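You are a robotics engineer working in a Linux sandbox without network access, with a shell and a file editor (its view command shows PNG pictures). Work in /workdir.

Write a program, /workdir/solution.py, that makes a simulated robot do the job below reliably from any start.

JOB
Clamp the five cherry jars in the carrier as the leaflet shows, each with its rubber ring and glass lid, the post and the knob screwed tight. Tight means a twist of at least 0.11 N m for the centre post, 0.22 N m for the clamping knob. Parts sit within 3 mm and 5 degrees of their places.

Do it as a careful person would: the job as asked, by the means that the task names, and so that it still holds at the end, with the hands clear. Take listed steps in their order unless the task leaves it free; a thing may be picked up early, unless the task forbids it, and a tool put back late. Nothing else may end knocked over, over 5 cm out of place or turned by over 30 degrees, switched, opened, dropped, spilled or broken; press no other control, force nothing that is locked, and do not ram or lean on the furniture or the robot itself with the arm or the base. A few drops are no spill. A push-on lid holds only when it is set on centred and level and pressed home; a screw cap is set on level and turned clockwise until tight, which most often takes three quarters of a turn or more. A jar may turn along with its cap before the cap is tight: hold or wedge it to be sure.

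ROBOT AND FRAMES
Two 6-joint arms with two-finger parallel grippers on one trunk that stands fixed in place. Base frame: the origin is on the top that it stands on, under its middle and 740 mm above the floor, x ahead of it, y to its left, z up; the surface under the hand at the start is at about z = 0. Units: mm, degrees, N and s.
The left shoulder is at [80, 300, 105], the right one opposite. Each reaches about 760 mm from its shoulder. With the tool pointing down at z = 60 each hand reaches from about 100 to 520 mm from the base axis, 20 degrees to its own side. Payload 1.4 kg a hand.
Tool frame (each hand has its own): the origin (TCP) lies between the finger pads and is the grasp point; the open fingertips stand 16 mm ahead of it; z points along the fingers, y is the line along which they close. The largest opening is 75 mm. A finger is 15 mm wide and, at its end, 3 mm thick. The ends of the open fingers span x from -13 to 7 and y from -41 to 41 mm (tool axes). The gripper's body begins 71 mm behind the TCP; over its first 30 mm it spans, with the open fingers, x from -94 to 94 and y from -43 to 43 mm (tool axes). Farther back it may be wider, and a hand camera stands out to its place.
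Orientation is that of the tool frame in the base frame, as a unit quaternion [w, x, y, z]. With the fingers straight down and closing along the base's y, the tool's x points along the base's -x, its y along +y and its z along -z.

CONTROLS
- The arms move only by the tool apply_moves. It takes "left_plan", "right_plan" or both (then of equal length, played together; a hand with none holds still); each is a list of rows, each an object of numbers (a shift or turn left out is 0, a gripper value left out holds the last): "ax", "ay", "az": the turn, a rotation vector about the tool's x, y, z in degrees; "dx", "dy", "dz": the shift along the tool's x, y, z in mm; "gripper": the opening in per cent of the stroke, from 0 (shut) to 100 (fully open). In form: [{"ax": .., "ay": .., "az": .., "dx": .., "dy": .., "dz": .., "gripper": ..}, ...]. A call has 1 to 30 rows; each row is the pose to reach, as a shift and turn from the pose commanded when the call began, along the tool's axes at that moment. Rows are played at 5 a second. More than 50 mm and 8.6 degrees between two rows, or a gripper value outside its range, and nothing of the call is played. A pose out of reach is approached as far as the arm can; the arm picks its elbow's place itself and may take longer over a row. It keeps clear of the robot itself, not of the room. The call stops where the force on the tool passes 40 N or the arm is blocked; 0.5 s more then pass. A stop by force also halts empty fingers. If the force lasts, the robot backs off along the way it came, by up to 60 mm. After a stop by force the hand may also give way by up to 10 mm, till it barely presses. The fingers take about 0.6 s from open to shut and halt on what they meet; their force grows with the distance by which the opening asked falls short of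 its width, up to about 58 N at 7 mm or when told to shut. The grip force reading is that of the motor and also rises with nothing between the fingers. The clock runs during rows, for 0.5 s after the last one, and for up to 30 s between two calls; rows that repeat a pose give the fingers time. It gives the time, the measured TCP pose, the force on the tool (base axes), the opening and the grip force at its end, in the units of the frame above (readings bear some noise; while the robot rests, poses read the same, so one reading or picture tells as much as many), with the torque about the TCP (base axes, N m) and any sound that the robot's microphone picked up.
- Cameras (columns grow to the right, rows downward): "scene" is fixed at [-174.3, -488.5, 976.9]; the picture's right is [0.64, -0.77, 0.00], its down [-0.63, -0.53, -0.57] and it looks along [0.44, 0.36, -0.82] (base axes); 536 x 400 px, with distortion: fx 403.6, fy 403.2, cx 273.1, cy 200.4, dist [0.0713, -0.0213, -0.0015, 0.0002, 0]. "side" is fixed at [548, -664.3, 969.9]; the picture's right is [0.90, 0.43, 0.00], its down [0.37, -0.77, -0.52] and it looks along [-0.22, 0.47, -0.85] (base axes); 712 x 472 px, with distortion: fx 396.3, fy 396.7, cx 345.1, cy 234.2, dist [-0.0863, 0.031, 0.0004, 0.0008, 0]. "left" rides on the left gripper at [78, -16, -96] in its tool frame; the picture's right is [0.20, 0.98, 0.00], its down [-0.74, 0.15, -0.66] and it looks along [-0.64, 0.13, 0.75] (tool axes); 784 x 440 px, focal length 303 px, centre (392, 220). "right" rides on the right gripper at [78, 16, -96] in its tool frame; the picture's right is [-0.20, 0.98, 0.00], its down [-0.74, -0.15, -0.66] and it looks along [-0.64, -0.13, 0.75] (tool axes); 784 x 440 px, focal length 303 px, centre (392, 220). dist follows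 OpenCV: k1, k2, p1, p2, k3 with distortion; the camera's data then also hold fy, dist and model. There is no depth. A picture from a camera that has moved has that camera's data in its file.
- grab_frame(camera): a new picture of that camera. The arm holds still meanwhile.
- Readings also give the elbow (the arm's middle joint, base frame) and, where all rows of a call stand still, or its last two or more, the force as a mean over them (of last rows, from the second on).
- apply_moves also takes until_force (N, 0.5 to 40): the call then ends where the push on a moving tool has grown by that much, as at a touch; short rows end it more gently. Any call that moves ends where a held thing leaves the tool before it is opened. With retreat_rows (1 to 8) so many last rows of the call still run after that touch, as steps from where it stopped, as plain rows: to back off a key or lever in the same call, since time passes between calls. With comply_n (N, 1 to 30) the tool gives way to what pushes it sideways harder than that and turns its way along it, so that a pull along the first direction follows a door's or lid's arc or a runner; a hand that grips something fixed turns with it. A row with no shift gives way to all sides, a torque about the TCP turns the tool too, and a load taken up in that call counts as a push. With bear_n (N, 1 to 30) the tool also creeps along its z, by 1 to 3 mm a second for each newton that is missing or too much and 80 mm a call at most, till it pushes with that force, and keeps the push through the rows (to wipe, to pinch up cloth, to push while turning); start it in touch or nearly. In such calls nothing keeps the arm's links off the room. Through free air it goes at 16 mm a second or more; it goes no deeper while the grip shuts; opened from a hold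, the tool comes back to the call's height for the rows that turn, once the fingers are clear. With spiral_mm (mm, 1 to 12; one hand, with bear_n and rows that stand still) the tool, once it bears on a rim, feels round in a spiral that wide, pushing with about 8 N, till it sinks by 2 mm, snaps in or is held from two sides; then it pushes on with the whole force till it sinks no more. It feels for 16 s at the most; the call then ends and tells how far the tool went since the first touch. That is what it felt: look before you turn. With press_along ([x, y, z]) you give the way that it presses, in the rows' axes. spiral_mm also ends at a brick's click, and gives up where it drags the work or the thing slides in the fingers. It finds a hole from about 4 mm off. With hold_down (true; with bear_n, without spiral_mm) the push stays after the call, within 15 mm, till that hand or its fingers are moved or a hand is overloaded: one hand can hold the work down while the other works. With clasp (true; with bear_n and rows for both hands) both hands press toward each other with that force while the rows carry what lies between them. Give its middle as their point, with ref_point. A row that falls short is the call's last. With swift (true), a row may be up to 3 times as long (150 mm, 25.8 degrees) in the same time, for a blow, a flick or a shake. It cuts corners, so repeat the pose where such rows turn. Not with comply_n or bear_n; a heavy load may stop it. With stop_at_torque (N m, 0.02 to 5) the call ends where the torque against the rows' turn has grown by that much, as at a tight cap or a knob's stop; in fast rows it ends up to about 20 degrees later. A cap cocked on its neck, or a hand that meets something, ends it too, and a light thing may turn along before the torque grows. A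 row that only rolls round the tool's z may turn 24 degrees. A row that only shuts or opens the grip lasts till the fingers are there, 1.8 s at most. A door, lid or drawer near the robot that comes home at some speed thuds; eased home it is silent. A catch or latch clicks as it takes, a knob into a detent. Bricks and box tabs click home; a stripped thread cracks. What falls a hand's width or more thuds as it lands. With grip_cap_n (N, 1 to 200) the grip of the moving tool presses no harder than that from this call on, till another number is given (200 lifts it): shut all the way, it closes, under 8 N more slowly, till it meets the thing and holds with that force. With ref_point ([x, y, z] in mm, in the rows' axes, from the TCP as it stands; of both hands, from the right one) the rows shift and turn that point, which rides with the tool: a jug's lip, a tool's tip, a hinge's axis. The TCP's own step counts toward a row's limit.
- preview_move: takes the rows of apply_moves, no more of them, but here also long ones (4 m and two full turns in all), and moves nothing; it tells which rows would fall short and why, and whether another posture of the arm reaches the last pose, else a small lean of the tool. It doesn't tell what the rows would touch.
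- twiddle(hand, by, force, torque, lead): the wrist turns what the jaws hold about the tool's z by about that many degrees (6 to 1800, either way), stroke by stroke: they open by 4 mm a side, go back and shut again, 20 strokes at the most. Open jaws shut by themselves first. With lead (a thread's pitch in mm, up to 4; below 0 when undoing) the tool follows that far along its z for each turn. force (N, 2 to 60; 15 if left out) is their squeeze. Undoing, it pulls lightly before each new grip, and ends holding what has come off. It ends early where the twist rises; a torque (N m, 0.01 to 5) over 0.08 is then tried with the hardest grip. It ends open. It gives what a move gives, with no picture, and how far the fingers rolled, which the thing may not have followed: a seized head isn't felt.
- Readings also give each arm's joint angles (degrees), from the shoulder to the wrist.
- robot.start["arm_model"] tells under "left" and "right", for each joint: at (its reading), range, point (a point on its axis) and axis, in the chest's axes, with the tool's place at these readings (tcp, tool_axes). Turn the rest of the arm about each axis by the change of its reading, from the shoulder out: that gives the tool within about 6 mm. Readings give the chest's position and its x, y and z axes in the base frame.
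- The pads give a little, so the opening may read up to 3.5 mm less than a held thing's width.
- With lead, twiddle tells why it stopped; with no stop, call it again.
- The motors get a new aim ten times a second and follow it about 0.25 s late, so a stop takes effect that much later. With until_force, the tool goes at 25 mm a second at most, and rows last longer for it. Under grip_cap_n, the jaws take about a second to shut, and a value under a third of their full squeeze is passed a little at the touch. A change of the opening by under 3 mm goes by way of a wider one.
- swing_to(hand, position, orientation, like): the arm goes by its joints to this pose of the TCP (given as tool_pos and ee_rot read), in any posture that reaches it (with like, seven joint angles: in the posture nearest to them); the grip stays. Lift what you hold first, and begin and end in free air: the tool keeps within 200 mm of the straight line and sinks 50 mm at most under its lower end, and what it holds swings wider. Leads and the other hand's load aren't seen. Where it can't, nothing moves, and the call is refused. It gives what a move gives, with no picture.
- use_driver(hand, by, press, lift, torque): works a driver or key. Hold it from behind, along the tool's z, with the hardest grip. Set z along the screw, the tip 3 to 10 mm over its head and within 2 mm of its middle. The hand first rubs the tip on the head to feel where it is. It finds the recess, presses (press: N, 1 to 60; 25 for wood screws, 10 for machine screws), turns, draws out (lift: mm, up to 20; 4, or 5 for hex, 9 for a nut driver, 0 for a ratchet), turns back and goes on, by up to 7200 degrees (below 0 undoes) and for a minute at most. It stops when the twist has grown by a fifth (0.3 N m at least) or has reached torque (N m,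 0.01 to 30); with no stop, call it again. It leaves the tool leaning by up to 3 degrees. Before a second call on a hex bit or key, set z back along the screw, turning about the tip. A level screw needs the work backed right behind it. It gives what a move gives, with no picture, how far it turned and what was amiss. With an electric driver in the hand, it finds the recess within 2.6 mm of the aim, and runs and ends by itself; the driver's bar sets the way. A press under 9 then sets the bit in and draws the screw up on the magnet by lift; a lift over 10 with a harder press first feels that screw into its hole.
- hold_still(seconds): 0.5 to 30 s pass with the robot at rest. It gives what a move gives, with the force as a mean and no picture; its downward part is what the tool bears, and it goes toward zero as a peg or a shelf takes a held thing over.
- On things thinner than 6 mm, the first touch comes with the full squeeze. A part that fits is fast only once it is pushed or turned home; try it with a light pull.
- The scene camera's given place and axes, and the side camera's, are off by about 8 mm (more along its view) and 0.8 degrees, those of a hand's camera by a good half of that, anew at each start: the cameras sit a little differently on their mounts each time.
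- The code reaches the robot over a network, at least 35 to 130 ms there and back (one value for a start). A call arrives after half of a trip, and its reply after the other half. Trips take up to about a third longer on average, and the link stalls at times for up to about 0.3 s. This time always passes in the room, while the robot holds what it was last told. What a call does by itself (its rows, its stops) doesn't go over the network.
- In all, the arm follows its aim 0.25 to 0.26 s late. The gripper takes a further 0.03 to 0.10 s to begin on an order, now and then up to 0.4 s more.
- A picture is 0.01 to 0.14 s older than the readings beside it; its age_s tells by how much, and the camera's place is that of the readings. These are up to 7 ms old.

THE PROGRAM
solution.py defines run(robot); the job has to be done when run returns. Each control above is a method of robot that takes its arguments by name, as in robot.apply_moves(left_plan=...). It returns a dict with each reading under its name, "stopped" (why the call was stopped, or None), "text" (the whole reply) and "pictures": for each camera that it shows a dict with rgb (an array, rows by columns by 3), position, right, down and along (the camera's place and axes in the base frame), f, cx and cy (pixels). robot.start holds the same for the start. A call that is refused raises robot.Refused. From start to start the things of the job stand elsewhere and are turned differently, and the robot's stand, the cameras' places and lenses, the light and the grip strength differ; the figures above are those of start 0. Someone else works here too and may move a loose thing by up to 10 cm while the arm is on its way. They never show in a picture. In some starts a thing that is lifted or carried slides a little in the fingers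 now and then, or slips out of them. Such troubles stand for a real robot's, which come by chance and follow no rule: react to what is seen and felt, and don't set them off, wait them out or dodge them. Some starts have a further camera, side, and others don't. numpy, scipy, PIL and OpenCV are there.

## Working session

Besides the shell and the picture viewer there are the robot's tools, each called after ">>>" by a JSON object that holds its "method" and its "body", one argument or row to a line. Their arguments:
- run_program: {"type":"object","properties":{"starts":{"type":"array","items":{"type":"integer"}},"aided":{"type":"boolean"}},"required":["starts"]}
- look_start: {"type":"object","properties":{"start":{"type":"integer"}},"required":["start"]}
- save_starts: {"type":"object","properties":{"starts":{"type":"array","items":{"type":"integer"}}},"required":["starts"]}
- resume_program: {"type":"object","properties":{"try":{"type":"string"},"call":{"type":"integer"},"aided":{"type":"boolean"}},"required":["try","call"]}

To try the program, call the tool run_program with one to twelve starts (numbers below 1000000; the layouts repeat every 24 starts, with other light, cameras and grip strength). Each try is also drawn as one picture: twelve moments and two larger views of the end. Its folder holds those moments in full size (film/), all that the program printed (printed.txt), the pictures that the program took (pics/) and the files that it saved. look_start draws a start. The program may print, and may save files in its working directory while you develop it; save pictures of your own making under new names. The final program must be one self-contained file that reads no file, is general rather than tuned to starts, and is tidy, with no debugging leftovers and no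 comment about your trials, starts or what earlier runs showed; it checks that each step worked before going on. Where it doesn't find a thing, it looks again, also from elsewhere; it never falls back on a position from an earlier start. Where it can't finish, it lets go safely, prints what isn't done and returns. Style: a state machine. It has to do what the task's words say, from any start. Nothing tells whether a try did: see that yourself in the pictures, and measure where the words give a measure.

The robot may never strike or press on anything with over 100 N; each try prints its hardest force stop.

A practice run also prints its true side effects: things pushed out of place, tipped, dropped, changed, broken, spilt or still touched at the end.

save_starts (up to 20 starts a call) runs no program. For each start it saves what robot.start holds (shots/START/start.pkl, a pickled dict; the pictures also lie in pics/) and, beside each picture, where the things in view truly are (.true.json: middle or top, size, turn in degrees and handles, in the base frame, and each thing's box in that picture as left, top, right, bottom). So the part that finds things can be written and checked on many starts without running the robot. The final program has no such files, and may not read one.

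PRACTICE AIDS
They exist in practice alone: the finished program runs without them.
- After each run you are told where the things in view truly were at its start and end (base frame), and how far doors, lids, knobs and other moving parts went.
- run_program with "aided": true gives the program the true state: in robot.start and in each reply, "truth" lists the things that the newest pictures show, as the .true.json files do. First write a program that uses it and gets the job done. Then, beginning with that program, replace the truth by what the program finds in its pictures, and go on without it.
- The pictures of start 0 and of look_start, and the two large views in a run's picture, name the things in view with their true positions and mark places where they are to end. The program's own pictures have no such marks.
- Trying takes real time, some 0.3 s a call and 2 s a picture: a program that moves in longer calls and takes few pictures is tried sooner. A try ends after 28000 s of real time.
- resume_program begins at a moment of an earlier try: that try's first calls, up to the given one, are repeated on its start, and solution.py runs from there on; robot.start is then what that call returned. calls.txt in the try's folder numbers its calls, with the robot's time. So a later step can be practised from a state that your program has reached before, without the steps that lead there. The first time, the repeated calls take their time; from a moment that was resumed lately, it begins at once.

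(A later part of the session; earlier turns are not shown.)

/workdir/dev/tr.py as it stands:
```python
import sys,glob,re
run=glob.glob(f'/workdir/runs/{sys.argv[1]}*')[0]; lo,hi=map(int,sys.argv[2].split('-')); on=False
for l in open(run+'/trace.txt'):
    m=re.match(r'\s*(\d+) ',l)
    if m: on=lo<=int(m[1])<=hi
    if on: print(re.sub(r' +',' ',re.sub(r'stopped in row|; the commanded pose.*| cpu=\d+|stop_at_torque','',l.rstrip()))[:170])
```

>>> {"method": "run_program", "body": {
  "starts": [24,25,26,28,29,31,32,34],
  "aided": true
}}

```text
start 24: the program did not end by itself; ended at 78 s after 44 calls; force stops 0; side effects: none; picture: runs/020_start24/film.png
truly, at the start (base frame, mm): jar carrier middle [302.0, -48.0, 11.0], turned -80.0 degrees; cherry jar middle [366.0, 282.0, 38.0], turned 0.0 degrees; rubber ring middle [513.0, 394.0, 18.0], turned 176.0 degrees; glass lid middle [184.0, -499.0, 7.0], turned 73.0 degrees; cherry jar middle [248.0, 194.0, 38.0], turned 130.0 degrees; rubber ring middle [507.0, 314.0, 18.0], turned 176.0 degrees; glass lid middle [162.0, -372.0, 7.0], turned -24.0 degrees; cherry jar middle [692.0, 243.0, 38.0], turned -174.0 degrees; rubber ring middle [501.0, 234.0, 18.0], turned 176.0 degrees; glass lid middle [648.0, -426.0, 7.0], turned 36.0 degrees; cherry jar middle [180.0, 327.0, 38.0], turned -131.0 degrees; rubber ring middle [496.0, 154.0, 18.0], turned 176.0 degrees; glass lid middle [150.0, -226.0, 7.0], turned 71.0 degrees; cherry jar middle [196.0, 428.0, 38.0], turned 43.0 degrees; rubber ring middle [490.0, 75.0, 18.0], turned 176.0 degrees; glass lid middle [275.0, -353.0, 7.0], turned -73.0 degrees
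truly, at the end (base frame, mm): jar carrier middle [302.0, -48.0, 11.0], turned -80.0 degrees; cherry jar middle [366.0, 282.0, 38.0], turned 0.0 degrees; rubber ring middle [513.0, 394.0, 18.0], turned 176.0 degrees; glass lid middle [184.0, -499.0, 7.0], turned 73.0 degrees; cherry jar middle [248.0, 194.0, 38.0], turned 130.0 degrees; rubber ring middle [507.0, 314.0, 18.0], turned 176.0 degrees; glass lid middle [162.0, -372.0, 7.0], turned -24.0 degrees; cherry jar middle [692.0, 243.0, 38.0], turned -174.0 degrees; rubber ring middle [501.0, 234.0, 18.0], turned 176.0 degrees; glass lid middle [648.0, -426.0, 7.0], turned 36.0 degrees; cherry jar middle [180.0, 327.0, 38.0], turned -131.0 degrees; rubber ring middle [496.0, 154.0, 18.0], turned 176.0 degrees; glass lid middle [150.0, -226.0, 7.0], turned 71.0 degrees; cherry jar middle [196.0, 428.0, 38.0], turned 43.0 degrees; rubber ring middle [490.0, 75.0, 18.0], turned 176.0 degrees; glass lid middle [275.0, -353.0, 7.0], turned -73.0 degrees

start 25: the program ran to its end; ended at 1595 s after 843 calls; force stops 0; side effects: none; picture: runs/020_start25/film.png
truly, at the start (base frame, mm): jar carrier middle [242.0, 159.0, 11.0], turned -173.0 degrees; cherry jar middle [434.0, 137.0, 38.0], turned -24.0 degrees; rubber ring middle [441.0, 554.0, 18.0], turned -178.0 degrees; glass lid middle [185.0, -259.0, 7.0], turned -24.0 degrees; cherry jar middle [238.0, 385.0, 38.0], turned -111.0 degrees; rubber ring middle [443.0, 474.0, 18.0], turned -178.0 degrees; glass lid middle [292.0, -133.0, 7.0], turned -115.0 degrees; cherry jar middle [481.0, 652.0, 38.0], turned -170.0 degrees; rubber ring middle [446.0, 394.0, 18.0], turned -178.0 degrees; glass lid middle [294.0, -243.0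, 7.0], turned 37.0 degrees; cherry jar middle [326.0, 568.0, 38.0], turned 26.0 degrees; rubber ring middle [448.0, 314.0, 18.0], turned -178.0 degrees; glass lid middle [293.0, -32.0, 7.0], turned -5.0 degrees; cherry jar middle [131.0, 442.0, 38.0], turned -169.0 degrees; rubber ring middle [450.0, 234.0, 18.0], turned -178.0 degrees; glass lid middle [194.0, -111.0, 7.0], turned 76.0 degrees
truly, at the end (base frame, mm): jar carrier middle [242.0, 158.0, 11.0], turned -173.0 degrees; cherry jar middle [183.0, 129.0, 46.0], turned -98.0 degrees; rubber ring middle [312.0, 144.0, 76.0], turned -16.0 degrees; glass lid middle [185.0, -259.0, 7.0], turned -24.0 degrees; cherry jar middle [198.0, 206.0, 46.0], turned -42.0 degrees; rubber ring middle [184.0, 123.0, 76.0], turned -74.0 degrees; glass lid middle [197.0, 206.0, 84.0], turned -104.0 degrees; cherry jar middle [251.0, 94.0, 46.0], turned -117.0 degrees; rubber ring middle [254.0, 97.0, 76.0], turned 54.0 degrees; glass lid middle [306.0, 145.0, 84.0], turned 142.0 degrees; cherry jar middle [273.0, 216.0, 46.0], turned -63.0 degrees; rubber ring middle [199.0, 210.0, 76.0], turned 67.0 degrees; glass lid middle [183.0, 128.0, 84.0], turned -3.0 degrees; cherry jar middle [306.0, 145.0, 46.0], turned 173.0 degrees; rubber ring middle [274.0, 212.0, 76.0], turned -90.0 degrees; glass lid middle [249.0, 93.0, 84.0], turned 15.0 degrees
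Trouble in the step 'grasp': the fingers missed the lid
Trouble in the step 'grasp': the fingers missed the lid
Trouble in the step 'grasp': the fingers missed the lid
Trouble in the step 'grasp': the fingers missed the lid
Trouble in the step 'grasp': the fingers missed the lid
Trouble in the step 'grasp': the fingers missed the lid
Trouble in the step 'grasp': the fingers missed the lid
Not done: lid
Not done: star
Not done: washer
Not done: knob

start 26: the program did not end by itself; ended at 79 s after 44 calls; force stops 0; side effects: none; picture: runs/020_start26/film.png
truly, at the start (base frame, mm): jar carrier middle [255.0, -142.0, 11.0], turned 4.0 degrees; cherry jar middle [241.0, 24.0, 38.0], turned 158.0 degrees; rubber ring middle [515.0, 271.0, 18.0], turned 178.0 degrees; glass lid middle [270.0, -543.0, 7.0], turned -158.0 degrees; cherry jar middle [126.0, 104.0, 38.0], turned -123.0 degrees; rubber ring middle [512.0, 191.0, 18.0], turned 178.0 degrees; glass lid middle [585.0, -582.0, 7.0], turned 32.0 degrees; cherry jar middle [218.0, 310.0, 38.0], turned 74.0 degrees; rubber ring middle [509.0, 112.0, 18.0], turned 178.0 degrees; glass lid middle [125.0, -463.0, 7.0], turned -110.0 degrees; cherry jar middle [369.0, 30.0, 38.0], turned 166.0 degrees; rubber ring middle [506.0, 32.0, 18.0], turned 178.0 degrees; glass lid middle [428.0, -159.0, 7.0], turned 75.0 degrees; cherry jar middle [254.0, 167.0, 38.0], turned 67.0 degrees; rubber ring middle [503.0, -48.0, 18.0], turned 178.0 degrees; glass lid middle [262.0, -347.0, 7.0], turned 91.0 degrees
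truly, at the end (base frame, mm): jar carrier middle [255.0, -142.0, 11.0], turned 4.0 degrees; cherry jar middle [241.0, 24.0, 38.0], turned 158.0 degrees; glass lid middle [270.0, -543.0, 7.0], turned -158.0 degrees; cherry jar middle [126.0, 104.0, 38.0], turned -123.0 degrees; rubber ring middle [512.0, 191.0, 18.0], turned 178.0 degrees; glass lid middle [585.0, -582.0, 7.0], turned 32.0 degrees; cherry jar middle [218.0, 310.0, 38.0], turned 74.0 degrees; rubber ring middle [509.0, 112.0, 18.0], turned 178.0 degrees; glass lid middle [125.0, -463.0, 7.0], turned -110.0 degrees; cherry jar middle [369.0, 30.0, 38.0], turned 166.0 degrees; rubber ring middle [506.0, 32.0, 18.0], turned 178.0 degrees; glass lid middle [428.0, -159.0, 7.0], turned 75.0 degrees; cherry jar middle [254.0, 167.0, 38.0], turned 67.0 degrees; rubber ring middle [503.0, -48.0, 18.0], turned 178.0 degrees; glass lid middle [262.0, -347.0, 7.0], turned 91.0 degrees; clamping star middle [481.0, -420.0, 12.0], turned -90.0 degrees

start 28: the program ran to its end; ended at 2130 s after 1252 calls; force stops 0; side effects: pj knob is still touched; picture: runs/020_start28/film.png
truly, at the start (base frame, mm): jar carrier middle [325.0, 0.0, 11.0], turned -90.0 degrees; cherry jar middle [263.0, 218.0, 38.0], turned -119.0 degrees; rubber ring middle [475.0, 405.0, 18.0], turned -180.0 degrees; glass lid middle [117.0, 29.0, 7.0], turned 58.0 degrees; cherry jar middle [185.0, 449.0, 38.0], turned -11.0 degrees; rubber ring middle [475.0, 325.0, 18.0], turned -180.0 degrees; glass lid middle [219.0, -182.0, 7.0], turned -136.0 degrees; cherry jar middle [302.0, 527.0, 38.0], turned -165.0 degrees; rubber ring middle [475.0, 245.0, 18.0], turned -180.0 degrees; glass lid middle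 [323.0, -362.0, 7.0], turned 61.0 degrees; cherry jar middle [154.0, -62.0, 38.0], turned 79.0 degrees; rubber ring middle [475.0, 165.0, 18.0], turned -180.0 degrees; glass lid middle [216.0, -471.0, 7.0], turned 70.0 degrees; cherry jar middle [365.0, 231.0, 38.0], turned 7.0 degrees; rubber ring middle [475.0, 85.0, 18.0], turned -180.0 degrees; glass lid middle [367.0, -243.0, 7.0], turned -35.0 degrees
truly, at the end (base frame, mm): jar carrier middle [325.0, 0.0, 11.0], turned -90.0 degrees; cherry jar middle [271.0, 38.0, 46.0], turned -141.0 degrees; rubber ring middle [277.0, -41.0, 75.0], turned -26.0 degrees; glass lid middle [344.0, 61.0, 83.0], turned -133.0 degrees; cherry jar middle [390.0, -1.0, 46.0], turned -112.0 degrees; rubber ring middle [342.0, -61.0, 75.0], turned 121.0 degrees; glass lid middle [271.0, 37.0, 83.0], turned -35.0 degrees; cherry jar middle [345.0, 61.0, 46.0], turned -28.0 degrees; rubber ring middle [341.0, 65.0, 75.0], turned 137.0 degrees; glass lid middle [389.0, -1.0, 83.0], turned 54.0 degrees; cherry jar middle [345.0, -64.0, 46.0], turned -157.0 degrees; rubber ring middle [275.0, 35.0, 75.0], turned -22.0 degrees; glass lid middle [345.0, -64.0, 83.0], turned 142.0 degrees; cherry jar middle [271.0, -38.0, 46.0], turned -15.0 degrees; rubber ring middle [390.0, -6.0, 75.0], turned -101.0 degrees; glass lid middle [271.0, -38.0, 83.0], turned -42.0 degrees
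Trouble in the step 'grasp': the fingers missed the ring
Trouble in the step 'carry': stopped in row 9 (left hand): the held thing left the tool; the commanded pose is now the measured one
Trouble in the step 'seat': the knob does not go on
Trouble in the step 'seat': the knob does not go on
Trouble in the step 'seat': the knob does not go on
Trouble in the step 'seat': the knob does not go on
Trouble in the step 'seat': the knob does not go on
Not done: knob

start 29: the program ran to its end; ended at 2141 s after 1252 calls; force stops 1, the hardest at 40 N; side effects: pj knob is still touched; picture: runs/020_start29/film.png
truly, at the start (base frame, mm): jar carrier middle [321.0, -56.0, 11.0], turned -90.0 degrees; cherry jar middle [27.0, 147.0, 38.0], turned -101.0 degrees; rubber ring middle [463.0, 269.0, 18.0], turned -173.0 degrees; glass lid middle [259.0, -547.0, 7.0], turned 46.0 degrees; cherry jar middle [300.0, 261.0, 38.0], turned -177.0 degrees; rubber ring middle [473.0, 190.0, 18.0], turned -173.0 degrees; glass lid middle [239.0, -294.0, 7.0], turned 79.0 degrees; cherry jar middle [205.0, 320.0, 38.0], turned 179.0 degrees; rubber ring middle [483.0, 110.0, 18.0], turned -173.0 degrees; glass lid middle [247.0, -211.0, 7.0], turned 176.0 degrees; cherry jar middle [334.0, 116.0, 38.0], turned -145.0 degrees; rubber ring middle [492.0, 31.0, 18.0], turned -173.0 degrees; glass lid middle [217.0, -382.0, 7.0], turned 124.0 degrees; cherry jar middle [112.0, 57.0, 38.0], turned -63.0 degrees; rubber ring middle [502.0, -49.0, 18.0], turned -173.0 degrees; glass lid middle [332.0, -350.0, 7.0], turned -51.0 degrees
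truly, at the end (base frame, mm): jar carrier middle [321.0, -56.0, 11.0], turned -90.0 degrees; cherry jar middle [268.0, -19.0, 46.0], turned -87.0 degrees; rubber ring middle [263.0, -98.0, 75.0], turned -165.0 degrees; glass lid middle [385.0, -57.0, 83.0], turned 97.0 degrees; cherry jar middle [268.0, -96.0, 46.0], turned 17.0 degrees; rubber ring middle [273.0, -18.0, 75.0], turned 14.0 degrees; glass lid middle [268.0, -20.0, 83.0], turned -43.0 degrees; cherry jar middle [340.0, 6.0, 46.0], turned -124.0 degrees; rubber ring middle [343.0, 10.0, 75.0], turned 60.0 degrees; glass lid middle [340.0, -119.0, 83.0], turned 154.0 degrees; cherry jar middle [340.0, -119.0, 46.0], turned -29.0 degrees; rubber ring middle [391.0, -59.0, 75.0], turned -35.0 degrees; glass lid middle [268.0, -95.0, 83.0], turned -106.0 degrees; cherry jar middle [386.0, -57.0, 46.0], turned -100.0 degrees; rubber ring middle [339.0, -115.0, 75.0], turned 116.0 degrees; glass lid middle [341.0, 6.0, 83.0], turned 14.0 degrees
Trouble in the step 'seat': the knob does not go on
Trouble in the step 'seat': the knob does not go on
Trouble in the step 'seat': the knob does not go on
Trouble in the step 'seat': the knob does not go on
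Trouble in the step 'seat': the knob does not go on
Trouble in the step 'seat': the knob does not go on
Trouble in the step 'seat': stopped in row 4 (right hand): the force on the tool passed its limit at 40 N (the readings are from after the stop); the commanded pose is now the measured one
Not done: knob

start 31: the program ran to its end; ended at 1245 s after 631 calls; force stops 19, the hardest at 44 N; side effects: none; picture: runs/020_start31/film.png
truly, at the start (base frame, mm): jar carrier middle [306.0, 21.0, 11.0], turned -85.0 degrees; cherry jar middle [169.0, 213.0, 38.0], turned 100.0 degrees; rubber ring middle [475.0, 405.0, 18.0], turned -180.0 degrees; glass lid middle [125.0, -37.0, 7.0], turned -52.0 degrees; cherry jar middle [676.0, 318.0, 38.0], turned -21.0 degrees; rubber ring middle [475.0, 325.0, 18.0], turned -180.0 degrees; glass lid middle [319.0, -443.0, 7.0], turned 160.0 degrees; cherry jar middle [277.0, 510.0, 38.0], turned -162.0 degrees; rubber ring middle [475.0, 245.0, 18.0], turned -180.0 degrees; glass lid middle [247.0, -277.0, 7.0], turned 15.0 degrees; cherry jar middle [587.0, 359.0, 38.0], turned 179.0 degrees; rubber ring middle [475.0, 165.0, 18.0], turned -180.0 degrees; glass lid middle [474.0, -131.0, 7.0], turned 108.0 degrees; cherry jar middle [288.0, 327.0, 38.0], turned -34.0 degrees; rubber ring middle [475.0, 85.0, 18.0], turned -180.0 degrees; glass lid middle [394.0, -334.0, 7.0], turned -83.0 degrees
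truly, at the end (base frame, mm): jar carrier middle [306.0, 21.0, 11.0], turned -85.0 degrees; cherry jar middle [331.0, -39.0, 46.0], turned 33.0 degrees; rubber ring middle [333.0, -45.0, 76.0], turned -67.0 degrees; glass lid middle [125.0, -37.0, 7.0], turned -52.0 degrees; cherry jar middle [258.0, -23.0, 46.0], turned 29.0 degrees; rubber ring middle [322.0, 81.0, 76.0], turned -79.0 degrees; glass lid middle [319.0, -443.0, 7.0], turned 160.0 degrees; cherry jar middle [321.0, 85.0, 46.0], turned 116.0 degrees; rubber ring middle [255.0, 54.0, 76.0], turned -19.0 degrees; glass lid middle [247.0, -277.0, 7.0], turned 15.0 degrees; cherry jar middle [251.0, 55.0, 46.0], turned 166.0 degrees; rubber ring middle [476.0, 163.0, 18.0], turned 180.0 degrees; glass lid middle [474.0, -131.0, 7.0], turned 108.0 degrees; cherry jar middle [371.0, 26.0, 46.0], turned -37.0 degrees; rubber ring middle [476.0, 83.0, 18.0], turned -180.0 degrees; glass lid middle [394.0, -334.0, 7.0], turned -83.0 degrees
Trouble in the step 'grasp': stopped in row 3 (left hand): the force on the tool passed its limit at 44 N (the readings are from after the stop); the commanded pose is now the measured one
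Trouble in the step 'grasp': stopped in row 3 (left hand): the force on the tool passed its limit at 41 N (the readings are from after the stop); the commanded pose is now the measured one
Trouble in the step 'grasp': stopped in row 3 (left hand): the force on the tool passed its limit at 44 N (the readings are from after the stop); the commanded pose is now the measured one
Trouble in the step 'grasp': the fingers missed the ring
Trouble in the step 'grasp': stopped in row 2 (left hand): the force on the tool passed its limit at 43 N (the readings are from after the stop); the commanded pose is now the measured one
Trouble in the step 'grasp': stopped in row 3 (left hand): the force on the tool passed its limit at 42 N (the readings are from after the stop); the commanded pose is now the measured one
Trouble in the step 'grasp': stopped in row 3 (left hand): the force on the tool passed its limit at 42 N (the readings are from after the stop); the commanded pose is now the measured one
Not done: ring
Not done: lid
Not done: star
Not done: washer
Not done: knob

start 32: the program ran to its end; ended at 1729 s after 933 calls; force stops 1, the hardest at 40 N; side effects: none; picture: runs/020_start32/film.png
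truly, at the start (base frame, mm): jar carrier middle [325.0, 150.0, 11.0], turned -90.0 degrees; cherry jar middle [218.0, 325.0, 38.0], turned 9.0 degrees; rubber ring middle [502.0, 555.0, 18.0], turned 176.0 degrees; glass lid middle [333.0, -41.0, 7.0], turned 14.0 degrees; cherry jar middle [362.0, 688.0, 38.0], turned -85.0 degrees; rubber ring middle [496.0, 475.0, 18.0], turned 176.0 degrees; glass lid middle [117.0, -128.0, 7.0], turned -131.0 degrees; cherry jar middle [289.0, 476.0, 38.0], turned 15.0 degrees; rubber ring middle [490.0, 395.0, 18.0], turned 176.0 degrees; glass lid middle [170.0, -254.0, 7.0], turned 100.0 degrees; cherry jar middle [316.0, 369.0, 38.0], turned 154.0 degrees; rubber ring middle [484.0, 315.0, 18.0], turned 176.0 degrees; glass lid middle [149.0, 30.0, 7.0], turned 161.0 degrees; cherry jar middle [616.0, 467.0, 38.0], turned -72.0 degrees; rubber ring middle [478.0, 236.0, 18.0], turned 176.0 degrees; glass lid middle [350.0, -240.0, 7.0], turned 48.0 degrees
truly, at the end (base frame, mm): jar carrier middle [325.0, 150.0, 11.0], turned -90.0 degrees; cherry jar middle [345.0, 211.0, 46.0], turned 67.0 degrees; rubber ring middle [347.0, 92.0, 76.0], turned 87.0 degrees; glass lid middle [391.0, 150.0, 84.0], turned 53.0 degrees; cherry jar middle [347.0, 87.0, 46.0], turned -27.0 degrees; rubber ring middle [348.0, 216.0, 76.0], turned 65.0 degrees; glass lid middle [272.0, 188.0, 84.0], turned 178.0 degrees; cherry jar middle [271.0, 188.0, 46.0], turned -35.0 degrees; rubber ring middle [397.0, 149.0, 76.0], turned -3.0 degrees; glass lid middle [170.0, -254.0, 7.0], turned 100.0 degrees; cherry jar middle [392.0, 150.0, 46.0], turned 145.0 degrees; rubber ring middle [274.0, 184.0, 76.0], turned -52.0 degrees; glass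 lid middle [346.0, 87.0, 84.0], turned 161.0 degrees; cherry jar middle [273.0, 112.0, 46.0], turned -61.0 degrees; rubber ring middle [277.0, 114.0, 76.0], turned 22.0 degrees; glass lid middle [345.0, 212.0, 84.0], turned 170.0 degrees
Trouble in the step 'carry': stopped in row 11 (left hand): the held thing left the tool; the commanded pose is now the measured one
Trouble in the step 'grasp': the fingers missed the ring
Trouble in the step 'grasp': the fingers missed the ring
Trouble in the step 'grasp': the fingers missed the lid
Trouble in the step 'grasp': the fingers missed the lid
Trouble in the step 'grasp': the fingers missed the lid
Trouble in the step 'grasp': the fingers missed the lid
Not done: lid
Not done: star
Not done: washer
Not done: knob

start 34: the program ran to its end; ended at 1647 s after 853 calls; force stops 0; side effects: none; picture: runs/020_start34/film.png
truly, at the start (base frame, mm): jar carrier middle [325.0, -150.0, 11.0], turned -90.0 degrees; cherry jar middle [166.0, -85.0, 38.0], turned 92.0 degrees; rubber ring middle [520.0, 251.0, 18.0], turned 174.0 degrees; glass lid middle [153.0, -189.0, 7.0], turned 145.0 degrees; cherry jar middle [125.0, 167.0, 38.0], turned 42.0 degrees; rubber ring middle [511.0, 171.0, 18.0], turned 174.0 degrees; glass lid middle [149.0, -411.0, 7.0], turned -137.0 degrees; cherry jar middle [292.0, 347.0, 38.0], turned -152.0 degrees; rubber ring middle [503.0, 92.0, 18.0], turned 174.0 degrees; glass lid middle [363.0, -348.0, 7.0], turned 109.0 degrees; cherry jar middle [148.0, 15.0, 38.0], turned 169.0 degrees; rubber ring middle [494.0, 12.0, 18.0], turned 174.0 degrees; glass lid middle [262.0, -605.0, 7.0], turned 160.0 degrees; cherry jar middle [255.0, 206.0, 38.0], turned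 -61.0 degrees; rubber ring middle [486.0, -67.0, 18.0], turned 174.0 degrees; glass lid middle [348.0, -441.0, 7.0], turned -155.0 degrees
truly, at the end (base frame, mm): jar carrier middle [325.0, -150.0, 11.0], turned -90.0 degrees; cherry jar middle [270.0, -188.0, 46.0], turned 49.0 degrees; rubber ring middle [346.0, -218.0, 76.0], turned -76.0 degrees; glass lid middle [153.0, -189.0, 7.0], turned 145.0 degrees; cherry jar middle [391.0, -150.0, 46.0], turned -28.0 degrees; rubber ring middle [349.0, -92.0, 76.0], turned -57.0 degrees; glass lid middle [149.0, -411.0, 7.0], turned -137.0 degrees; cherry jar middle [345.0, -88.0, 46.0], turned 151.0 degrees; rubber ring middle [393.0, -155.0, 76.0], turned -71.0 degrees; glass lid middle [363.0, -348.0, 7.0], turned 109.0 degrees; cherry jar middle [345.0, -214.0, 46.0], turned 105.0 degrees; rubber ring middle [276.0, -115.0, 76.0], turned -43.0 degrees; glass lid middle [391.0, -151.0, 84.0], turned -149.0 degrees; cherry jar middle [272.0, -111.0, 46.0], turned -104.0 degrees; rubber ring middle [275.0, -191.0, 76.0], turned -42.0 degrees; glass lid middle [345.0, -214.0, 84.0], turned -105.0 degrees
Trouble in the step 'grasp': the fingers missed the lid
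Trouble in the step 'grasp': the fingers missed the lid
Trouble in the step 'grasp': the fingers missed the lid
Trouble in the step 'grasp': the fingers missed the lid
Trouble in the step 'grasp': the fingers missed the lid
Trouble in the step 'grasp': the fingers missed the lid
Trouble in the step 'grasp': the fingers missed the lid
Not done: lid
Not done: star
Not done: washer
Not done: knob
```

```bash
cd /workdir; for s in 24 26; do ls runs/020_start$s | head -20; cat runs/020_start$s/printed.txt | tail; tail -5 runs/020_start$s/trace.txt; done; for s in 25 28; do grep -E "^[0-9]+ (APPROACH|STRADDLE|SEARCH)|OFFSET|TROUBLE" runs/020_start$s/trace.txt | cut -c1-130 | head -70; done
```

```text
calls.txt
film
film.png
pics
printed.txt
solution.py
trace.txt
0 SURVEY   t=0 cpu=0
calls.txt
film
film.png
pics
printed.txt
solution.py
trace.txt
0 SURVEY   t=0 cpu=0
44 APPROACH post right at [516 -272 7] pitch 24 -> [243 159 6] t=78 cpu=12
46 APPROACH post right at [516 -271 7] pitch 20 -> [243 159 6] t=92 cpu=12
OFFSET True [0.0 5.9 0.1 0.0] 
72 STRADDLE post  t=140 cpu=38
137 APPROACH jar left at [237 385 -0] pitch 0 -> [197 206 8] t=334 cpu=51
OFFSET True [0.4 0.4 0.0 0.0] [197 206 46]y-42t0
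166 APPROACH jar left at [131 443 0] pitch 0 -> [307 147 8] t=387 cpu=61
OFFSET True [1.0 0.3 0.1 0.0] [307 145 46]y173t0
193 APPROACH jar left at [325 570 -0] pitch 0 -> [274 217 8] t=440 cpu=71
OFFSET True [0.6 0.6 0.1 0.0] [273 216 46]y-63t0
222 APPROACH jar left at [435 138 -0] pitch 8 -> [183 130 8] t=500 cpu=81
OFFSET True [0.7 0.5 0.1 0.0] [182 131 46]y-99t0
251 APPROACH jar left at [480 654 0] pitch 38 -> SPOT[310 460 0] t=556 cpu=91
277 APPROACH jar left at [311 462 0] pitch 0 -> [251 93 8] t=602 cpu=97
OFFSET True [0.3 0.6 0.0 0.0] [251 93 46]y-117t0
304 APPROACH ring left at [452 316 16] pitch 8 -> [197 207 75] t=662 cpu=110
OFFSET True [0.9 0.0 0.1 0.6] [199 210 76]y67t0
329 APPROACH ring left at [447 475 16] pitch 0 -> [182 131 75] t=715 cpu=121
OFFSET True [0.8 0.1 0.1 0.5] [184 125 76]y-75t0
355 APPROACH ring left at [455 236 16] pitch 0 -> [273 217 74] t=777 cpu=130
OFFSET True [1.1 -0.0 0.1 0.9] [274 212 76]y-90t0
379 APPROACH ring left at [457 392 16] pitch 0 -> [251 94 75] t=824 cpu=140
OFFSET True [1.0 -0.1 0.1 0.6] [255 97 76]y54t0
403 APPROACH ring left at [449 552 16] pitch 8 -> [307 146 74] t=872 cpu=148
405 APPROACH ring left at [449 552 16] pitch 0 -> [307 146 74] t=879 cpu=149
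OFFSET True [0.7 -0.1 0.0 2.5] [312 144 76]y-16t0
429 APPROACH lid left at [195 -110 -0] pitch 8 -> [251 94 77] t=924 cpu=158
OFFSET True [1.3 -0.3 0.0 0.0] [249 93 84]y15t0
455 APPROACH lid left at [293 -30 -0] pitch 0 -> [182 131 77] t=968 cpu=166
459 APPROACH lid left at [351 -39 -0] pitch 0 -> [182 131 77] t=981 cpu=169
OFFSET True [2.4 -0.2 0.1 0.0] [183 128 84]y-3t0
485 APPROACH lid left at [292 -131 -0] pitch 16 -> [197 207 77] t=1029 cpu=177
OFFSET True [1.0 -0.1 0.0 0.0] [197 206 84]y-104t0
514 APPROACH lid right at [295 -241 -0] pitch 24 -> [307 146 76] t=1085 cpu=185
OFFSET True [0.8 -0.2 0.1 0.0] [306 145 84]y142t0
542 APPROACH lid right at [186 -257 0] pitch 0 -> SPOT[250 -60 0] t=1128 cpu=192
TROUBLE the fingers missed the lid
556 APPROACH lid right at [186 -257 0] pitch 0 -> SPOT[250 -60 0] t=1152 cpu=196
TROUBLE the fingers missed the lid
569 APPROACH lid right at [186 -257 0] pitch 0 -> SPOT[250 -60 0] t=1172 cpu=199
TROUBLE the fingers missed the lid
582 APPROACH lid right at [186 -257 0] pitch 0 -> SPOT[250 -60 0] t=1194 cpu=203
TROUBLE the fingers missed the lid
595 APPROACH lid right at [186 -257 0] pitch 0 -> SPOT[250 -60 0] t=1214 cpu=206
TROUBLE the fingers missed the lid
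608 APPROACH lid right at [186 -257 0] pitch 0 -> SPOT[250 -60 0] t=1236 cpu=210
TROUBLE the fingers missed the lid
621 APPROACH lid right at [186 -257 0] pitch 0 -> SPOT[250 -60 0] t=1256 cpu=213
TROUBLE the fingers missed the lid
634 APPROACH lid right at [186 -257 0] pitch 0 -> SPOT[250 -60 0] t=1276 cpu=217
TROUBLE the fingers missed the lid
647 APPROACH lid right at [186 -257 0] pitch 0 -> SPOT[250 -60 0] t=1296 cpu=221
TROUBLE the fingers missed the lid
660 APPROACH lid right at [186 -257 0] pitch 0 -> SPOT[250 -60 0] t=1316 cpu=224
TROUBLE the fingers missed the lid
673 APPROACH lid right at [186 -257 0] pitch 0 -> SPOT[250 -60 0] t=1336 cpu=228
TROUBLE the fingers missed the lid
686 APPROACH lid right at [186 -257 0] pitch 0 -> SPOT[250 -60 0] t=1358 cpu=232
TROUBLE the fingers missed the lid
699 APPROACH lid right at [186 -257 0] pitch 0 -> SPOT[250 -60 0] t=1378 cpu=236
TROUBLE the fingers missed the lid
712 APPROACH lid right at [186 -257 0] pitch 0 -> SPOT[250 -60 0] t=1397 cpu=239
TROUBLE the fingers missed the lid
725 APPROACH lid right at [186 -257 0] pitch 0 -> SPOT[250 -60 0] t=1417 cpu=243
TROUBLE the fingers missed the lid
738 APPROACH lid right at [186 -257 0] pitch 0 -> SPOT[250 -60 0] t=1437 cpu=247
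TROUBLE the fingers missed the lid
751 APPROACH lid right at [186 -258 0] pitch 0 -> SPOT[250 -60 0] t=1457 cpu=250
TROUBLE the fingers missed the lid
764 APPROACH lid right at [186 -258 0] pitch 0 -> SPOT[250 -60 0] t=1476 cpu=254
44 APPROACH post right at [473 -462 7] pitch 16 -> [327 -0 6] t=77 cpu=35
OFFSET True [0.0 5.2 0.0 0.0] 
69 STRADDLE post  t=118 cpu=42
134 APPROACH jar left at [188 450 -0] pitch 8 -> [393 -1 8] t=309 cpu=58
OFFSET True [0.4 0.6 0.1 0.0] [391 0 46]y-112t0
162 APPROACH jar left at [305 527 0] pitch 0 -> [347 62 8] t=363 cpu=69
OFFSET True [0.4 0.5 0.1 0.0] [345 62 46]y-28t0
192 APPROACH jar right at [156 -63 0] pitch 0 -> [347 -63 8] t=430 cpu=79
194 APPROACH jar right at [188 -19 0] pitch 0 -> [347 -63 8] t=434 cpu=82
OFFSET True [0.2 0.5 0.1 0.0] [346 -63 46]y-158t0
224 APPROACH jar left at [265 218 0] pitch 0 -> [274 38 8] t=504 cpu=92
OFFSET True [0.0 0.6 0.0 0.0] [272 39 46]y-140t0
251 APPROACH jar left at [367 231 -0] pitch 0 -> [274 -39 8] t=552 cpu=102
OFFSET True [0.9 0.6 0.1 0.0] [272 -38 46]y-15t0
280 APPROACH ring left at [482 85 16] pitch 0 -> [393 0 75] t=610 cpu=118
283 APPROACH ring left at [482 85 16] pitch 8 -> [393 0 75] t=626 cpu=122
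OFFSET True [1.6 -0.1 0.0 0.0] [391 -6 76]y-100t0
307 APPROACH ring left at [482 325 16] pitch 10 -> [348 -63 75] t=677 cpu=133
OFFSET True [0.8 0.2 0.1 1.3] [343 -60 76]y121t0
332 APPROACH ring left at [482 404 16] pitch 8 -> [347 62 74] t=732 cpu=143
336 APPROACH ring left at [483 404 16] pitch 8 -> [347 62 74] t=745 cpu=146
TROUBLE the fingers missed the ring
348 APPROACH ring left at [483 404 16] pitch 8 -> [347 62 74] t=767 cpu=150
349 APPROACH ring left at [501 395 -0] pitch 8 -> [347 62 74] t=767 cpu=152
352 APPROACH ring left at [482 245 16] pitch 8 -> [347 62 74] t=778 cpu=155
OFFSET True [0.5 -0.0 0.0 0.1] [342 66 76]y137t0
378 APPROACH ring left at [478 154 16] pitch 0 -> [274 39 74] t=822 cpu=165
OFFSET True [1.0 -0.1 0.1 0.5] [276 36 76]y-22t0
403 SEARCH ring  t=874 cpu=174
405 SEARCH ring  t=881 cpu=174
407 APPROACH ring left at [505 386 6] pitch 24 -> SPOT[330 200 0] t=887 cpu=178
433 APPROACH ring left at [329 200 0] pitch 0 -> [274 -38 75] t=935 cpu=185
OFFSET True [1.1 -0.2 0.1 4.2] [277 -40 76]y-26t0
458 APPROACH lid right at [324 -361 -0] pitch 16 -> [393 0 77] t=991 cpu=194
OFFSET True [1.1 -0.5 0.1 0.0] [390 0 84]y54t0
484 APPROACH lid right at [218 -470 0] pitch 8 -> [347 -63 77] t=1028 cpu=201
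OFFSET True [0.7 -0.2 0.1 0.0] [346 -64 84]y142t0
510 APPROACH lid right at [368 -242 -0] pitch 8 -> [274 -38 77] t=1078 cpu=209
OFFSET True [0.6 -0.0 0.1 0.0] [272 -38 84]y-42t0
536 APPROACH lid right at [221 -181 -0] pitch 8 -> [274 38 76] t=1122 cpu=219
OFFSET True [1.0 -0.4 0.0 0.0] [272 37 84]y-35t0
564 APPROACH lid left at [120 29 -0] pitch 10 -> [347 62 76] t=1177 cpu=227
TROUBLE stopped in row 9 (left hand): the held thing left the tool; the commanded pose is now the measured one
580 SEARCH lid  t=1207 cpu=231
582 APPROACH lid left at [148 6 -0] pitch 0 -> [347 62 76] t=1210 cpu=233
OFFSET True [1.3 -0.3 0.0 0.0] [345 61 84]y-133t0
608 APPROACH star right at [595 -233 -0] pitch 24 -> [327 -0 89] t=1261 cpu=241
OFFSET True [0.6 1.2 0.1 0.4] 
642 APPROACH washer right at [417 -158 0] pitch 16 -> [327 -0 112] t=1320 cpu=250
OFFSET True [1.4 0.6 0.0 0.0] 
671 APPROACH knob right at [472 -82 -0] pitch 16 -> [327 -0 122] t=1365 cpu=257
TROUBLE the knob does not go on
TROUBLE the knob does not go on
775 APPROACH knob right at [349 -220 0] pitch 16 -> [327 -0 122] t=1503 cpu=281
TROUBLE the knob does not go on
TROUBLE the knob does not go on
883 APPROACH knob right at [151 -100 0] pitch 16 -> [327 -0 122] t=1641 cpu=303
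TROUBLE the knob does not go on
TROUBLE the knob does not go on
989 APPROACH knob left at [149 -102 0] pitch 16 -> [328 -0 122] t=1787 cpu=328
TROUBLE the knob does not go on
TROUBLE the knob does not go on
1097 APPROACH knob left at [151 -19 0] pitch 16 -> [327 -0 122] t=1931 cpu=350
TROUBLE the knob does not go on
TROUBLE the knob does not go on
1203 APPROACH knob left at [149 -20 0] pitch 16 -> [327 -0 122] t=2066 cpu=373
TROUBLE the knob does not go on
```

```bash
cd /workdir && dmesg 2>/dev/null | tail -3; python dev/tr.py 020_start25 542-568 | cut -c1-140; grep -B3 "missed the lid" runs/020_start3[24]/trace.txt | grep -v LOOK | grep gap | cut -c1-150 | awk 'NR%6==0' | head; python dev/tr.py 020_start28 671-725 | cut -c1-130
```

```text
 542 LOOK seen rel[-0.6 -0.5 -0.2] tilt 0.1 yaw 123 LLLRRkJRJlP
OFFSET True [0.8 -0.2 0.1 0.0] [306 145 84]y142t0
542 CHOOSE t=1128
542 APPROACH lid right at [186 -257 0] pitch 0 -> SPOT[250 -60 0] t=1128
 543 13r hand[57.5 47.8 76.1 2.4 -2.7 11.6] F[2 2 1] Tz 0.04 gap 75.0/0
 544 LOOK seen hand[57.7 49.0 75.7 2.5 -2.9 11.6] csl
 545 5r hand[4.5 1.5 46.2 0.3 -0.1 0.9] F[2 1 0] Tz -0.01 gap 75.0/0 right hand out of reach, approached as far as the arm can: row 4 (row 4
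 546 LOOK seen hand[5.0 2.2 46.5 0.3 -0.1 0.9] l
546 GRASP lid t=1136
 547 7r hand[5.0 2.0 46.4 0.3 0.0 0.9] F[-0 0 1] Tz 0.03 gap 75.0/0 right hand out of reach, approached as far as the arm can: row 1 (row 1:
 548 LOOK seen hand[5.0 2.1 46.5 0.3 -0.0 0.9] l
 549 8r hand[4.9 2.1 46.5 0.3 -0.0 0.9] F[1 -0 0] Tz -0.01 gap 75.0/0 right hand out of reach, approached as far as the arm can: row 1 (row 
 550 LOOK seen hand[4.9 2.1 46.6 0.3 -0.0 0.9] l
 551 6r hand[4.9 2.1 46.5 0.3 -0.0 0.9] F[1 1 1] Tz 0.01 gap 75.0/0 right hand out of reach, approached as far as the arm can: row 1 (row 1:
 552 6r hand[4.9 2.1 46.5 0.3 -0.0 0.9] F[0 1 -0] Tz -0.01 gap 75.0/0 right hand out of reach, approached as far as the arm can: row 1 (row 
 553 2r hand[5.2 1.9 45.5 0.2 -0.4 0.7] F[-0 1 0] Tz -0.02 gap 0.0/10
TROUBLE the fingers missed the lid
553 RECOVER lid t=1148
 554 2r rel[-64.0 -197.4 0.0] tilt 0.0 yaw 0 F[0 -0 0] Tz 0.01 gap 10.0/0
 555 8r rel[-64.0 -197.4 0.0] tilt 0.0 yaw 0 F[-1 0 -2] Tz -0.02 gap 10.0/0
 556 LOOK seen rel[-64.1 -197.4 0.0] tilt 0.0 yaw 0 swl
556 CHOOSE t=1152
556 APPROACH lid right at [186 -257 0] pitch 0 -> SPOT[250 -60 0] t=1152
 557 LOOK seen hand[6.7 1.8 89.7 0.0 -0.3 0.7] swl
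 558 4r hand[0.2 -1.2 51.6 -0.1 0.0 0.4] F[1 1 2] Tz -0.02 gap 75.0/0 right hand out of reach, approached as far as the arm can: row 3 (row 
 559 LOOK seen hand[-0.2 -1.0 51.7 -0.0 0.0 0.4] l
559 GRASP lid t=1157
 560 8r hand[-0.1 -0.7 50.6 -0.0 -0.1 0.5] F[0 -2 1] Tz -0.01 gap 75.0/0 right hand out of reach, approached as far as the arm can: row 1 (r
 561 LOOK seen hand[-0.0 -0.8 50.9 -0.0 -0.2 0.5] l
 562 9r hand[-0.2 -0.8 50.9 -0.0 -0.2 0.5] F[-0 0 1] Tz -0.02 gap 75.0/0 right hand out of reach, approached as far as the arm can: row 1 (r
 563 LOOK seen hand[-0.1 -0.9 51.0 -0.0 -0.2 0.5] l
 564 6r hand[-0.2 -0.9 50.9 -0.0 -0.2 0.5] F[-1 -0 1] Tz -0.03 gap 75.0/0 right hand out of reach, approached as far as the arm can: row 1 (
 565 6r hand[-0.2 -0.9 50.9 -0.0 -0.2 0.5] F[-0 0 0] Tz 0.00 gap 75.0/0 right hand out of reach, approached as far as the arm can: row 1 (ro
 566 2r hand[0.3 -1.0 50.7 -0.0 -0.2 0.3] F[0 0 -0] Tz -0.02 gap 0.0/14
TROUBLE the fingers missed the lid
566 RECOVER lid t=1169
 567 2r rel[-64.1 -197.4 0.0] tilt 0.0 yaw 0 F[-0 -2 0] Tz -0.02 gap 10.0/0
 568 8r rel[-64.1 -197.4 0.0] tilt 0.0 yaw 0 F[-1 -1 -1] Tz 0.05 gap 10.0/0
runs/020_start32/trace.txt-  636 2r hand[24.0 -4.6 93.7 0.7 -2.4 -4.2] F[0 -1 -0] Tz 0.03 gap 0.3/0  stops so far: 1, the hardest at 40 N
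runs/020_start32/trace.txt-  664 2r hand[9.8 1.2 94.5 0.2 -0.5 -1.1] F[1 0 1] Tz -0.02 gap 0.0/18  stops so far: 1, the hardest at 40 N
runs/020_start32/trace.txt-  692 2r hand[4.9 1.7 96.0 0.0 -0.3 -0.4] F[0 1 0] Tz 0.02 gap 0.6/0  stops so far: 1, the hardest at 40 N
runs/020_start32/trace.txt-  720 2r hand[5.7 1.6 94.8 -0.2 0.1 0.2] F[-1 -0 -0] Tz 0.00 gap 0.0/0  stops so far: 1, the hardest at 40 N
runs/020_start32/trace.txt-  748 2r hand[4.6 1.5 95.7 -0.0 0.1 -0.1] F[0 -0 0] Tz -0.03 gap 0.0/40  stops so far: 1, the hardest at 40 N
runs/020_start32/trace.txt-  776 2r hand[4.6 2.1 94.8 -0.1 -0.1 -0.2] F[0 0 0] Tz 0.04 gap 0.0/15  stops so far: 1, the hardest at 40 N
runs/020_start32/trace.txt-  804 2r hand[4.2 2.8 95.4 0.0 -0.1 -0.1] F[-0 1 0] Tz 0.01 gap 0.0/11  stops so far: 1, the hardest at 40 N
runs/020_start32/trace.txt-  832 2r hand[5.2 2.3 94.8 -0.0 -0.1 0.0] F[0 -0 -1] Tz 0.02 gap 0.0/15  stops so far: 1, the hardest at 40 N
runs/020_start32/trace.txt-  860 2r hand[4.5 1.8 94.6 -0.1 0.3 0.2] F[0 -2 -1] Tz 0.02 gap 0.0/41  stops so far: 1, the hardest at 40 N
runs/020_start32/trace.txt-  888 2r hand[3.2 2.1 95.9 -0.1 -0.1 -0.2] F[-1 0 1] Tz -0.02 gap 0.0/0  stops so far: 1, the hardest at 40 N
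 671 LOOK seen rel[0.3 1.4 0.6] tilt 0.0 yaw 15 LLwkRRLLSP
OFFSET True [1.4 0.6 0.0 0.0]
671 CHOOSE t=1365
671 APPROACH knob right at [472 -82 -0] pitch 16 -> [327 -0 122] t=1365
 672 7r hand[-68.1 30.9 114.5 -0.1 -0.1 4.7] F[-2 -1 -0] Tz -0.03 gap 59.8/0
 673 LOOK seen hand[-68.3 31.4 114.3 -0.1 -0.2 4.8] LLWkRLLSP
 674 7r hand[1.5 0.2 44.8 0.2 -0.1 -0.2] F[2 1 1] Tz -0.04 gap 59.8/0
 675 LOOK seen hand[1.6 -0.4 44.4 0.4 0.0 -0.1] kR
675 GRASP knob t=1371
 676 7r hand[0.0 -0.5 12.4 0.2 0.1 0.2] F[1 0 1] Tz 0.00 gap 59.8/0
 677 LOOK seen hand[0.8 -0.8 12.4 0.3 -0.1 -0.0] kR
 678 4r hand[-0.4 -0.2 -0.5 -0.4 -0.1 0.2] F[-2 -0 0] Tz 0.00 gap 59.8/0
 679 LOOK seen hand[-0.2 -0.8 -0.5 -0.3 -0.0 0.1] kR
 680 2r hand[0.3 -0.7 -0.7 -0.3 -0.0 0.1] F[0 0 1] Tz -0.01 gap 36.0/40
 681 5r rel[145.6 -80.9 -104.7] tilt 0.2 yaw 0 F[-0 -1 -1] Tz 0.00 gap 36.0/39
 682 LOOK seen rel[146.5 -80.9 -105.2] tilt 1.7 yaw 0 kR inhand[-1.8 -0.2 -0.4 -0.3 1.5 0.2]
682 CARRY knob t=1382
 683 8r rel[75.4 -47.4 4.3] tilt 0.4 yaw 6 F[3 3 1] Tz 0.02 gap 36.0/39
 684 LOOK seen rel[75.9 -47.8 3.8] tilt 0.3 yaw 5 LLWkRLLSP inhand[-1.8 -0.1 -0.3 -0.1 1.4 0.2]
 685 7r rel[-0.4 2.0 33.4] tilt 0.5 yaw 7 F[-0 0 -2] Tz 0.00 gap 36.0/40
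 686 LOOK seen rel[-0.1 2.2 33.7] tilt 0.3 yaw 7 LLWkRRLLSP inhand[-1.8 -0.2 -0.1 -0.2 1.2 0.2]
 687 6r rel[-0.3 -0.4 15.6] tilt 0.4 yaw 7 F[2 2 2] Tz -0.01 gap 36.0/39
 688 LOOK seen rel[-0.9 0.2 15.4] tilt 0.2 yaw 7 LLWkRRLLSP inhand[-1.8 -0.2 -0.1 -0.2 1.1 0.2]
688 SEAT knob t=1391
 689 4r rel[0.7 -0.2 9.2] tilt 0.3 yaw 7 F[2 2 -1] Tz -0.04 gap 36.0/40
 690 3r rel[0.7 0.4 9.7] tilt 0.1 yaw 7 F[-1 -1 -2] Tz -0.03 gap 36.0/40
 691 4r rel[-0.3 0.0 8.6] tilt 0.3 yaw 7 F[3 2 6] Tz 0.00 gap 36.0/40
 692 LOOK seen rel[0.0 -0.2 8.9] tilt 0.4 yaw 7 LLWkRRLLSP inhand[-1.8 -0.2 0.0 -0.2 1.1 0.2]
 693 4r rel[0.2 -0.2 14.2] tilt 0.5 yaw 7 F[-2 -1 -2] Tz -0.02 gap 36.0/39
 694 LOOK seen rel[-0.1 -0.2 14.2] tilt 0.4 yaw 7 LLWkRRLLSP inhand[-1.9 -0.2 0.1 -0.2 1.1 0.2]
 695 3r rel[-0.7 -0.1 11.1] tilt 0.2 yaw 7 F[-2 -3 -1] Tz 0.03 gap 36.0/40
 696 3r rel[0.4 0.5 10.7] tilt 0.1 yaw 7 F[-1 -1 -1] Tz -0.02 gap 36.0/40
 697 4r rel[0.5 0.1 7.7] tilt 0.4 yaw 7 F[-0 0 11] Tz -0.04 gap 36.0/40
 698 LOOK seen rel[0.4 0.5 8.5] tilt 0.5 yaw 7 LLWkRRLLSP inhand[-2.0 -0.3 0.3 -0.1 1.1 0.2]
 699 4r rel[0.6 0.4 9.9] tilt 0.1 yaw 7 F[0 0 -0] Tz -0.01 gap 36.0/40
 700 LOOK seen rel[0.4 0.3 8.9] tilt 0.2 yaw 7 LLWkRRLLSP inhand[-2.0 -0.3 0.3 -0.1 1.1 0.2]
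 701 3r rel[0.1 -0.6 10.1] tilt 0.1 yaw 7 F[2 2 2] Tz -0.01 gap 36.0/40
 702 4r rel[-0.1 -0.2 8.2] tilt 0.8 yaw 7 F[2 1 9] Tz 0.00 gap 36.0/40
 703 LOOK seen rel[0.2 0.1 8.7] tilt 1.0 yaw 7 LLWkRRLLSP inhand[-2.0 -0.3 0.4 -0.1 1.1 0.2]
 704 4r rel[0.1 -0.4 13.8] tilt 0.6 yaw 7 F[-3 -1 -2] Tz -0.05 gap 36.0/40
 705 LOOK seen rel[-0.2 -0.4 13.6] tilt 0.6 yaw 7 LLWkRRLLSP inhand[-2.1 -0.3 0.5 -0.1 1.1 0.2]
 706 3r rel[0.6 0.8 9.9] tilt 0.3 yaw 8 F[-1 -1 -1] Tz 0.01 gap 36.0/40
 707 4r rel[0.1 0.4 7.9] tilt 0.3 yaw 7 F[0 0 9] Tz 0.04 gap 36.0/40
 708 LOOK seen rel[0.4 0.1 8.4] tilt 0.3 yaw 7 LLWkRRLLSP inhand[-2.1 -0.3 0.5 -0.0 1.1 0.2]
 709 4r rel[0.6 0.8 10.7] tilt 0.2 yaw 7 F[-2 -2 -2] Tz -0.01 gap 36.0/39
 710 LOOK seen rel[0.6 0.4 10.4] tilt 0.2 yaw 7 LLWkRRLLSP inhand[-2.1 -0.3 0.5 -0.0 1.1 0.2]
 711 3r rel[0.1 -0.2 9.7] tilt 0.3 yaw 7 F[3 4 0] Tz 0.00 gap 36.0/39
 712 3r rel[-0.4 0.3 10.6] tilt 0.2 yaw 7 F[2 3 1] Tz 0.02 gap 36.0/40
 713 4r rel[0.2 -0.0 8.2] tilt 0.7 yaw 7 F[2 1 7] Tz -0.01 gap 36.0/40
 714 LOOK seen rel[0.2 0.4 8.5] tilt 0.8 yaw 7 LLWkRRLLSP inhand[-2.1 -0.3 0.6 -0.0 1.1 0.2]
 715 4r rel[-1.0 -0.8 13.0] tilt 0.3 yaw 7 F[-1 -2 -2] Tz -0.01 gap 36.0/40
 716 LOOK seen rel[-1.1 -0.9 12.9] tilt 0.2 yaw 7 LLWkRRLLSP inhand[-2.2 -0.3 0.6 -0.0 1.1 0.2]
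 717 3r rel[0.4 0.1 10.9] tilt 0.1 yaw 7 F[-2 -2 -2] Tz 0.04 gap 36.0/40
 718 4r rel[0.8 -0.2 8.0] tilt 0.4 yaw 7 F[1 2 9] Tz -0.05 gap 36.0/40
 719 LOOK seen rel[0.3 0.3 8.5] tilt 0.5 yaw 7 LLkRRLLSP inhand[-2.2 -0.3 0.6 -0.0 1.1 0.2]
 720 4r rel[0.2 0.0 11.1] tilt 0.2 yaw 7 F[-4 -3 -2] Tz -0.06 gap 36.0/40
 721 LOOK seen rel[-0.0 0.1 10.9] tilt 0.2 yaw 7 LLWkRRLLSP inhand[-2.2 -0.3 0.7 0.0 1.0 0.2]
TROUBLE the knob does not go on
721 RECOVER knob t=1433
 722 5r rel[-0.0 -0.1 30.5] tilt 0.2 yaw 7 F[-1 -2 -2] Tz -0.01 gap 36.0/39
 723 LOOK seen rel[-0.2 0.2 30.6] tilt 0.2 yaw 7 LLWkRRLLSP inhand[-2.2 -0.3 0.7 -0.0 1.0 0.2]
723 CARRY knob t=1436
 724 LOOK seen rel[-0.1 0.2 30.6] tilt 0.2 yaw 7 LLWkRRLLSP inhand[-2.2 -0.3 0.7 -0.1 1.0 0.2]
 725 3r rel[0.6 -0.2 34.3] tilt 0.2 yaw 7 F[-3 -2 -2] Tz -0.02 gap 36.0/40
```

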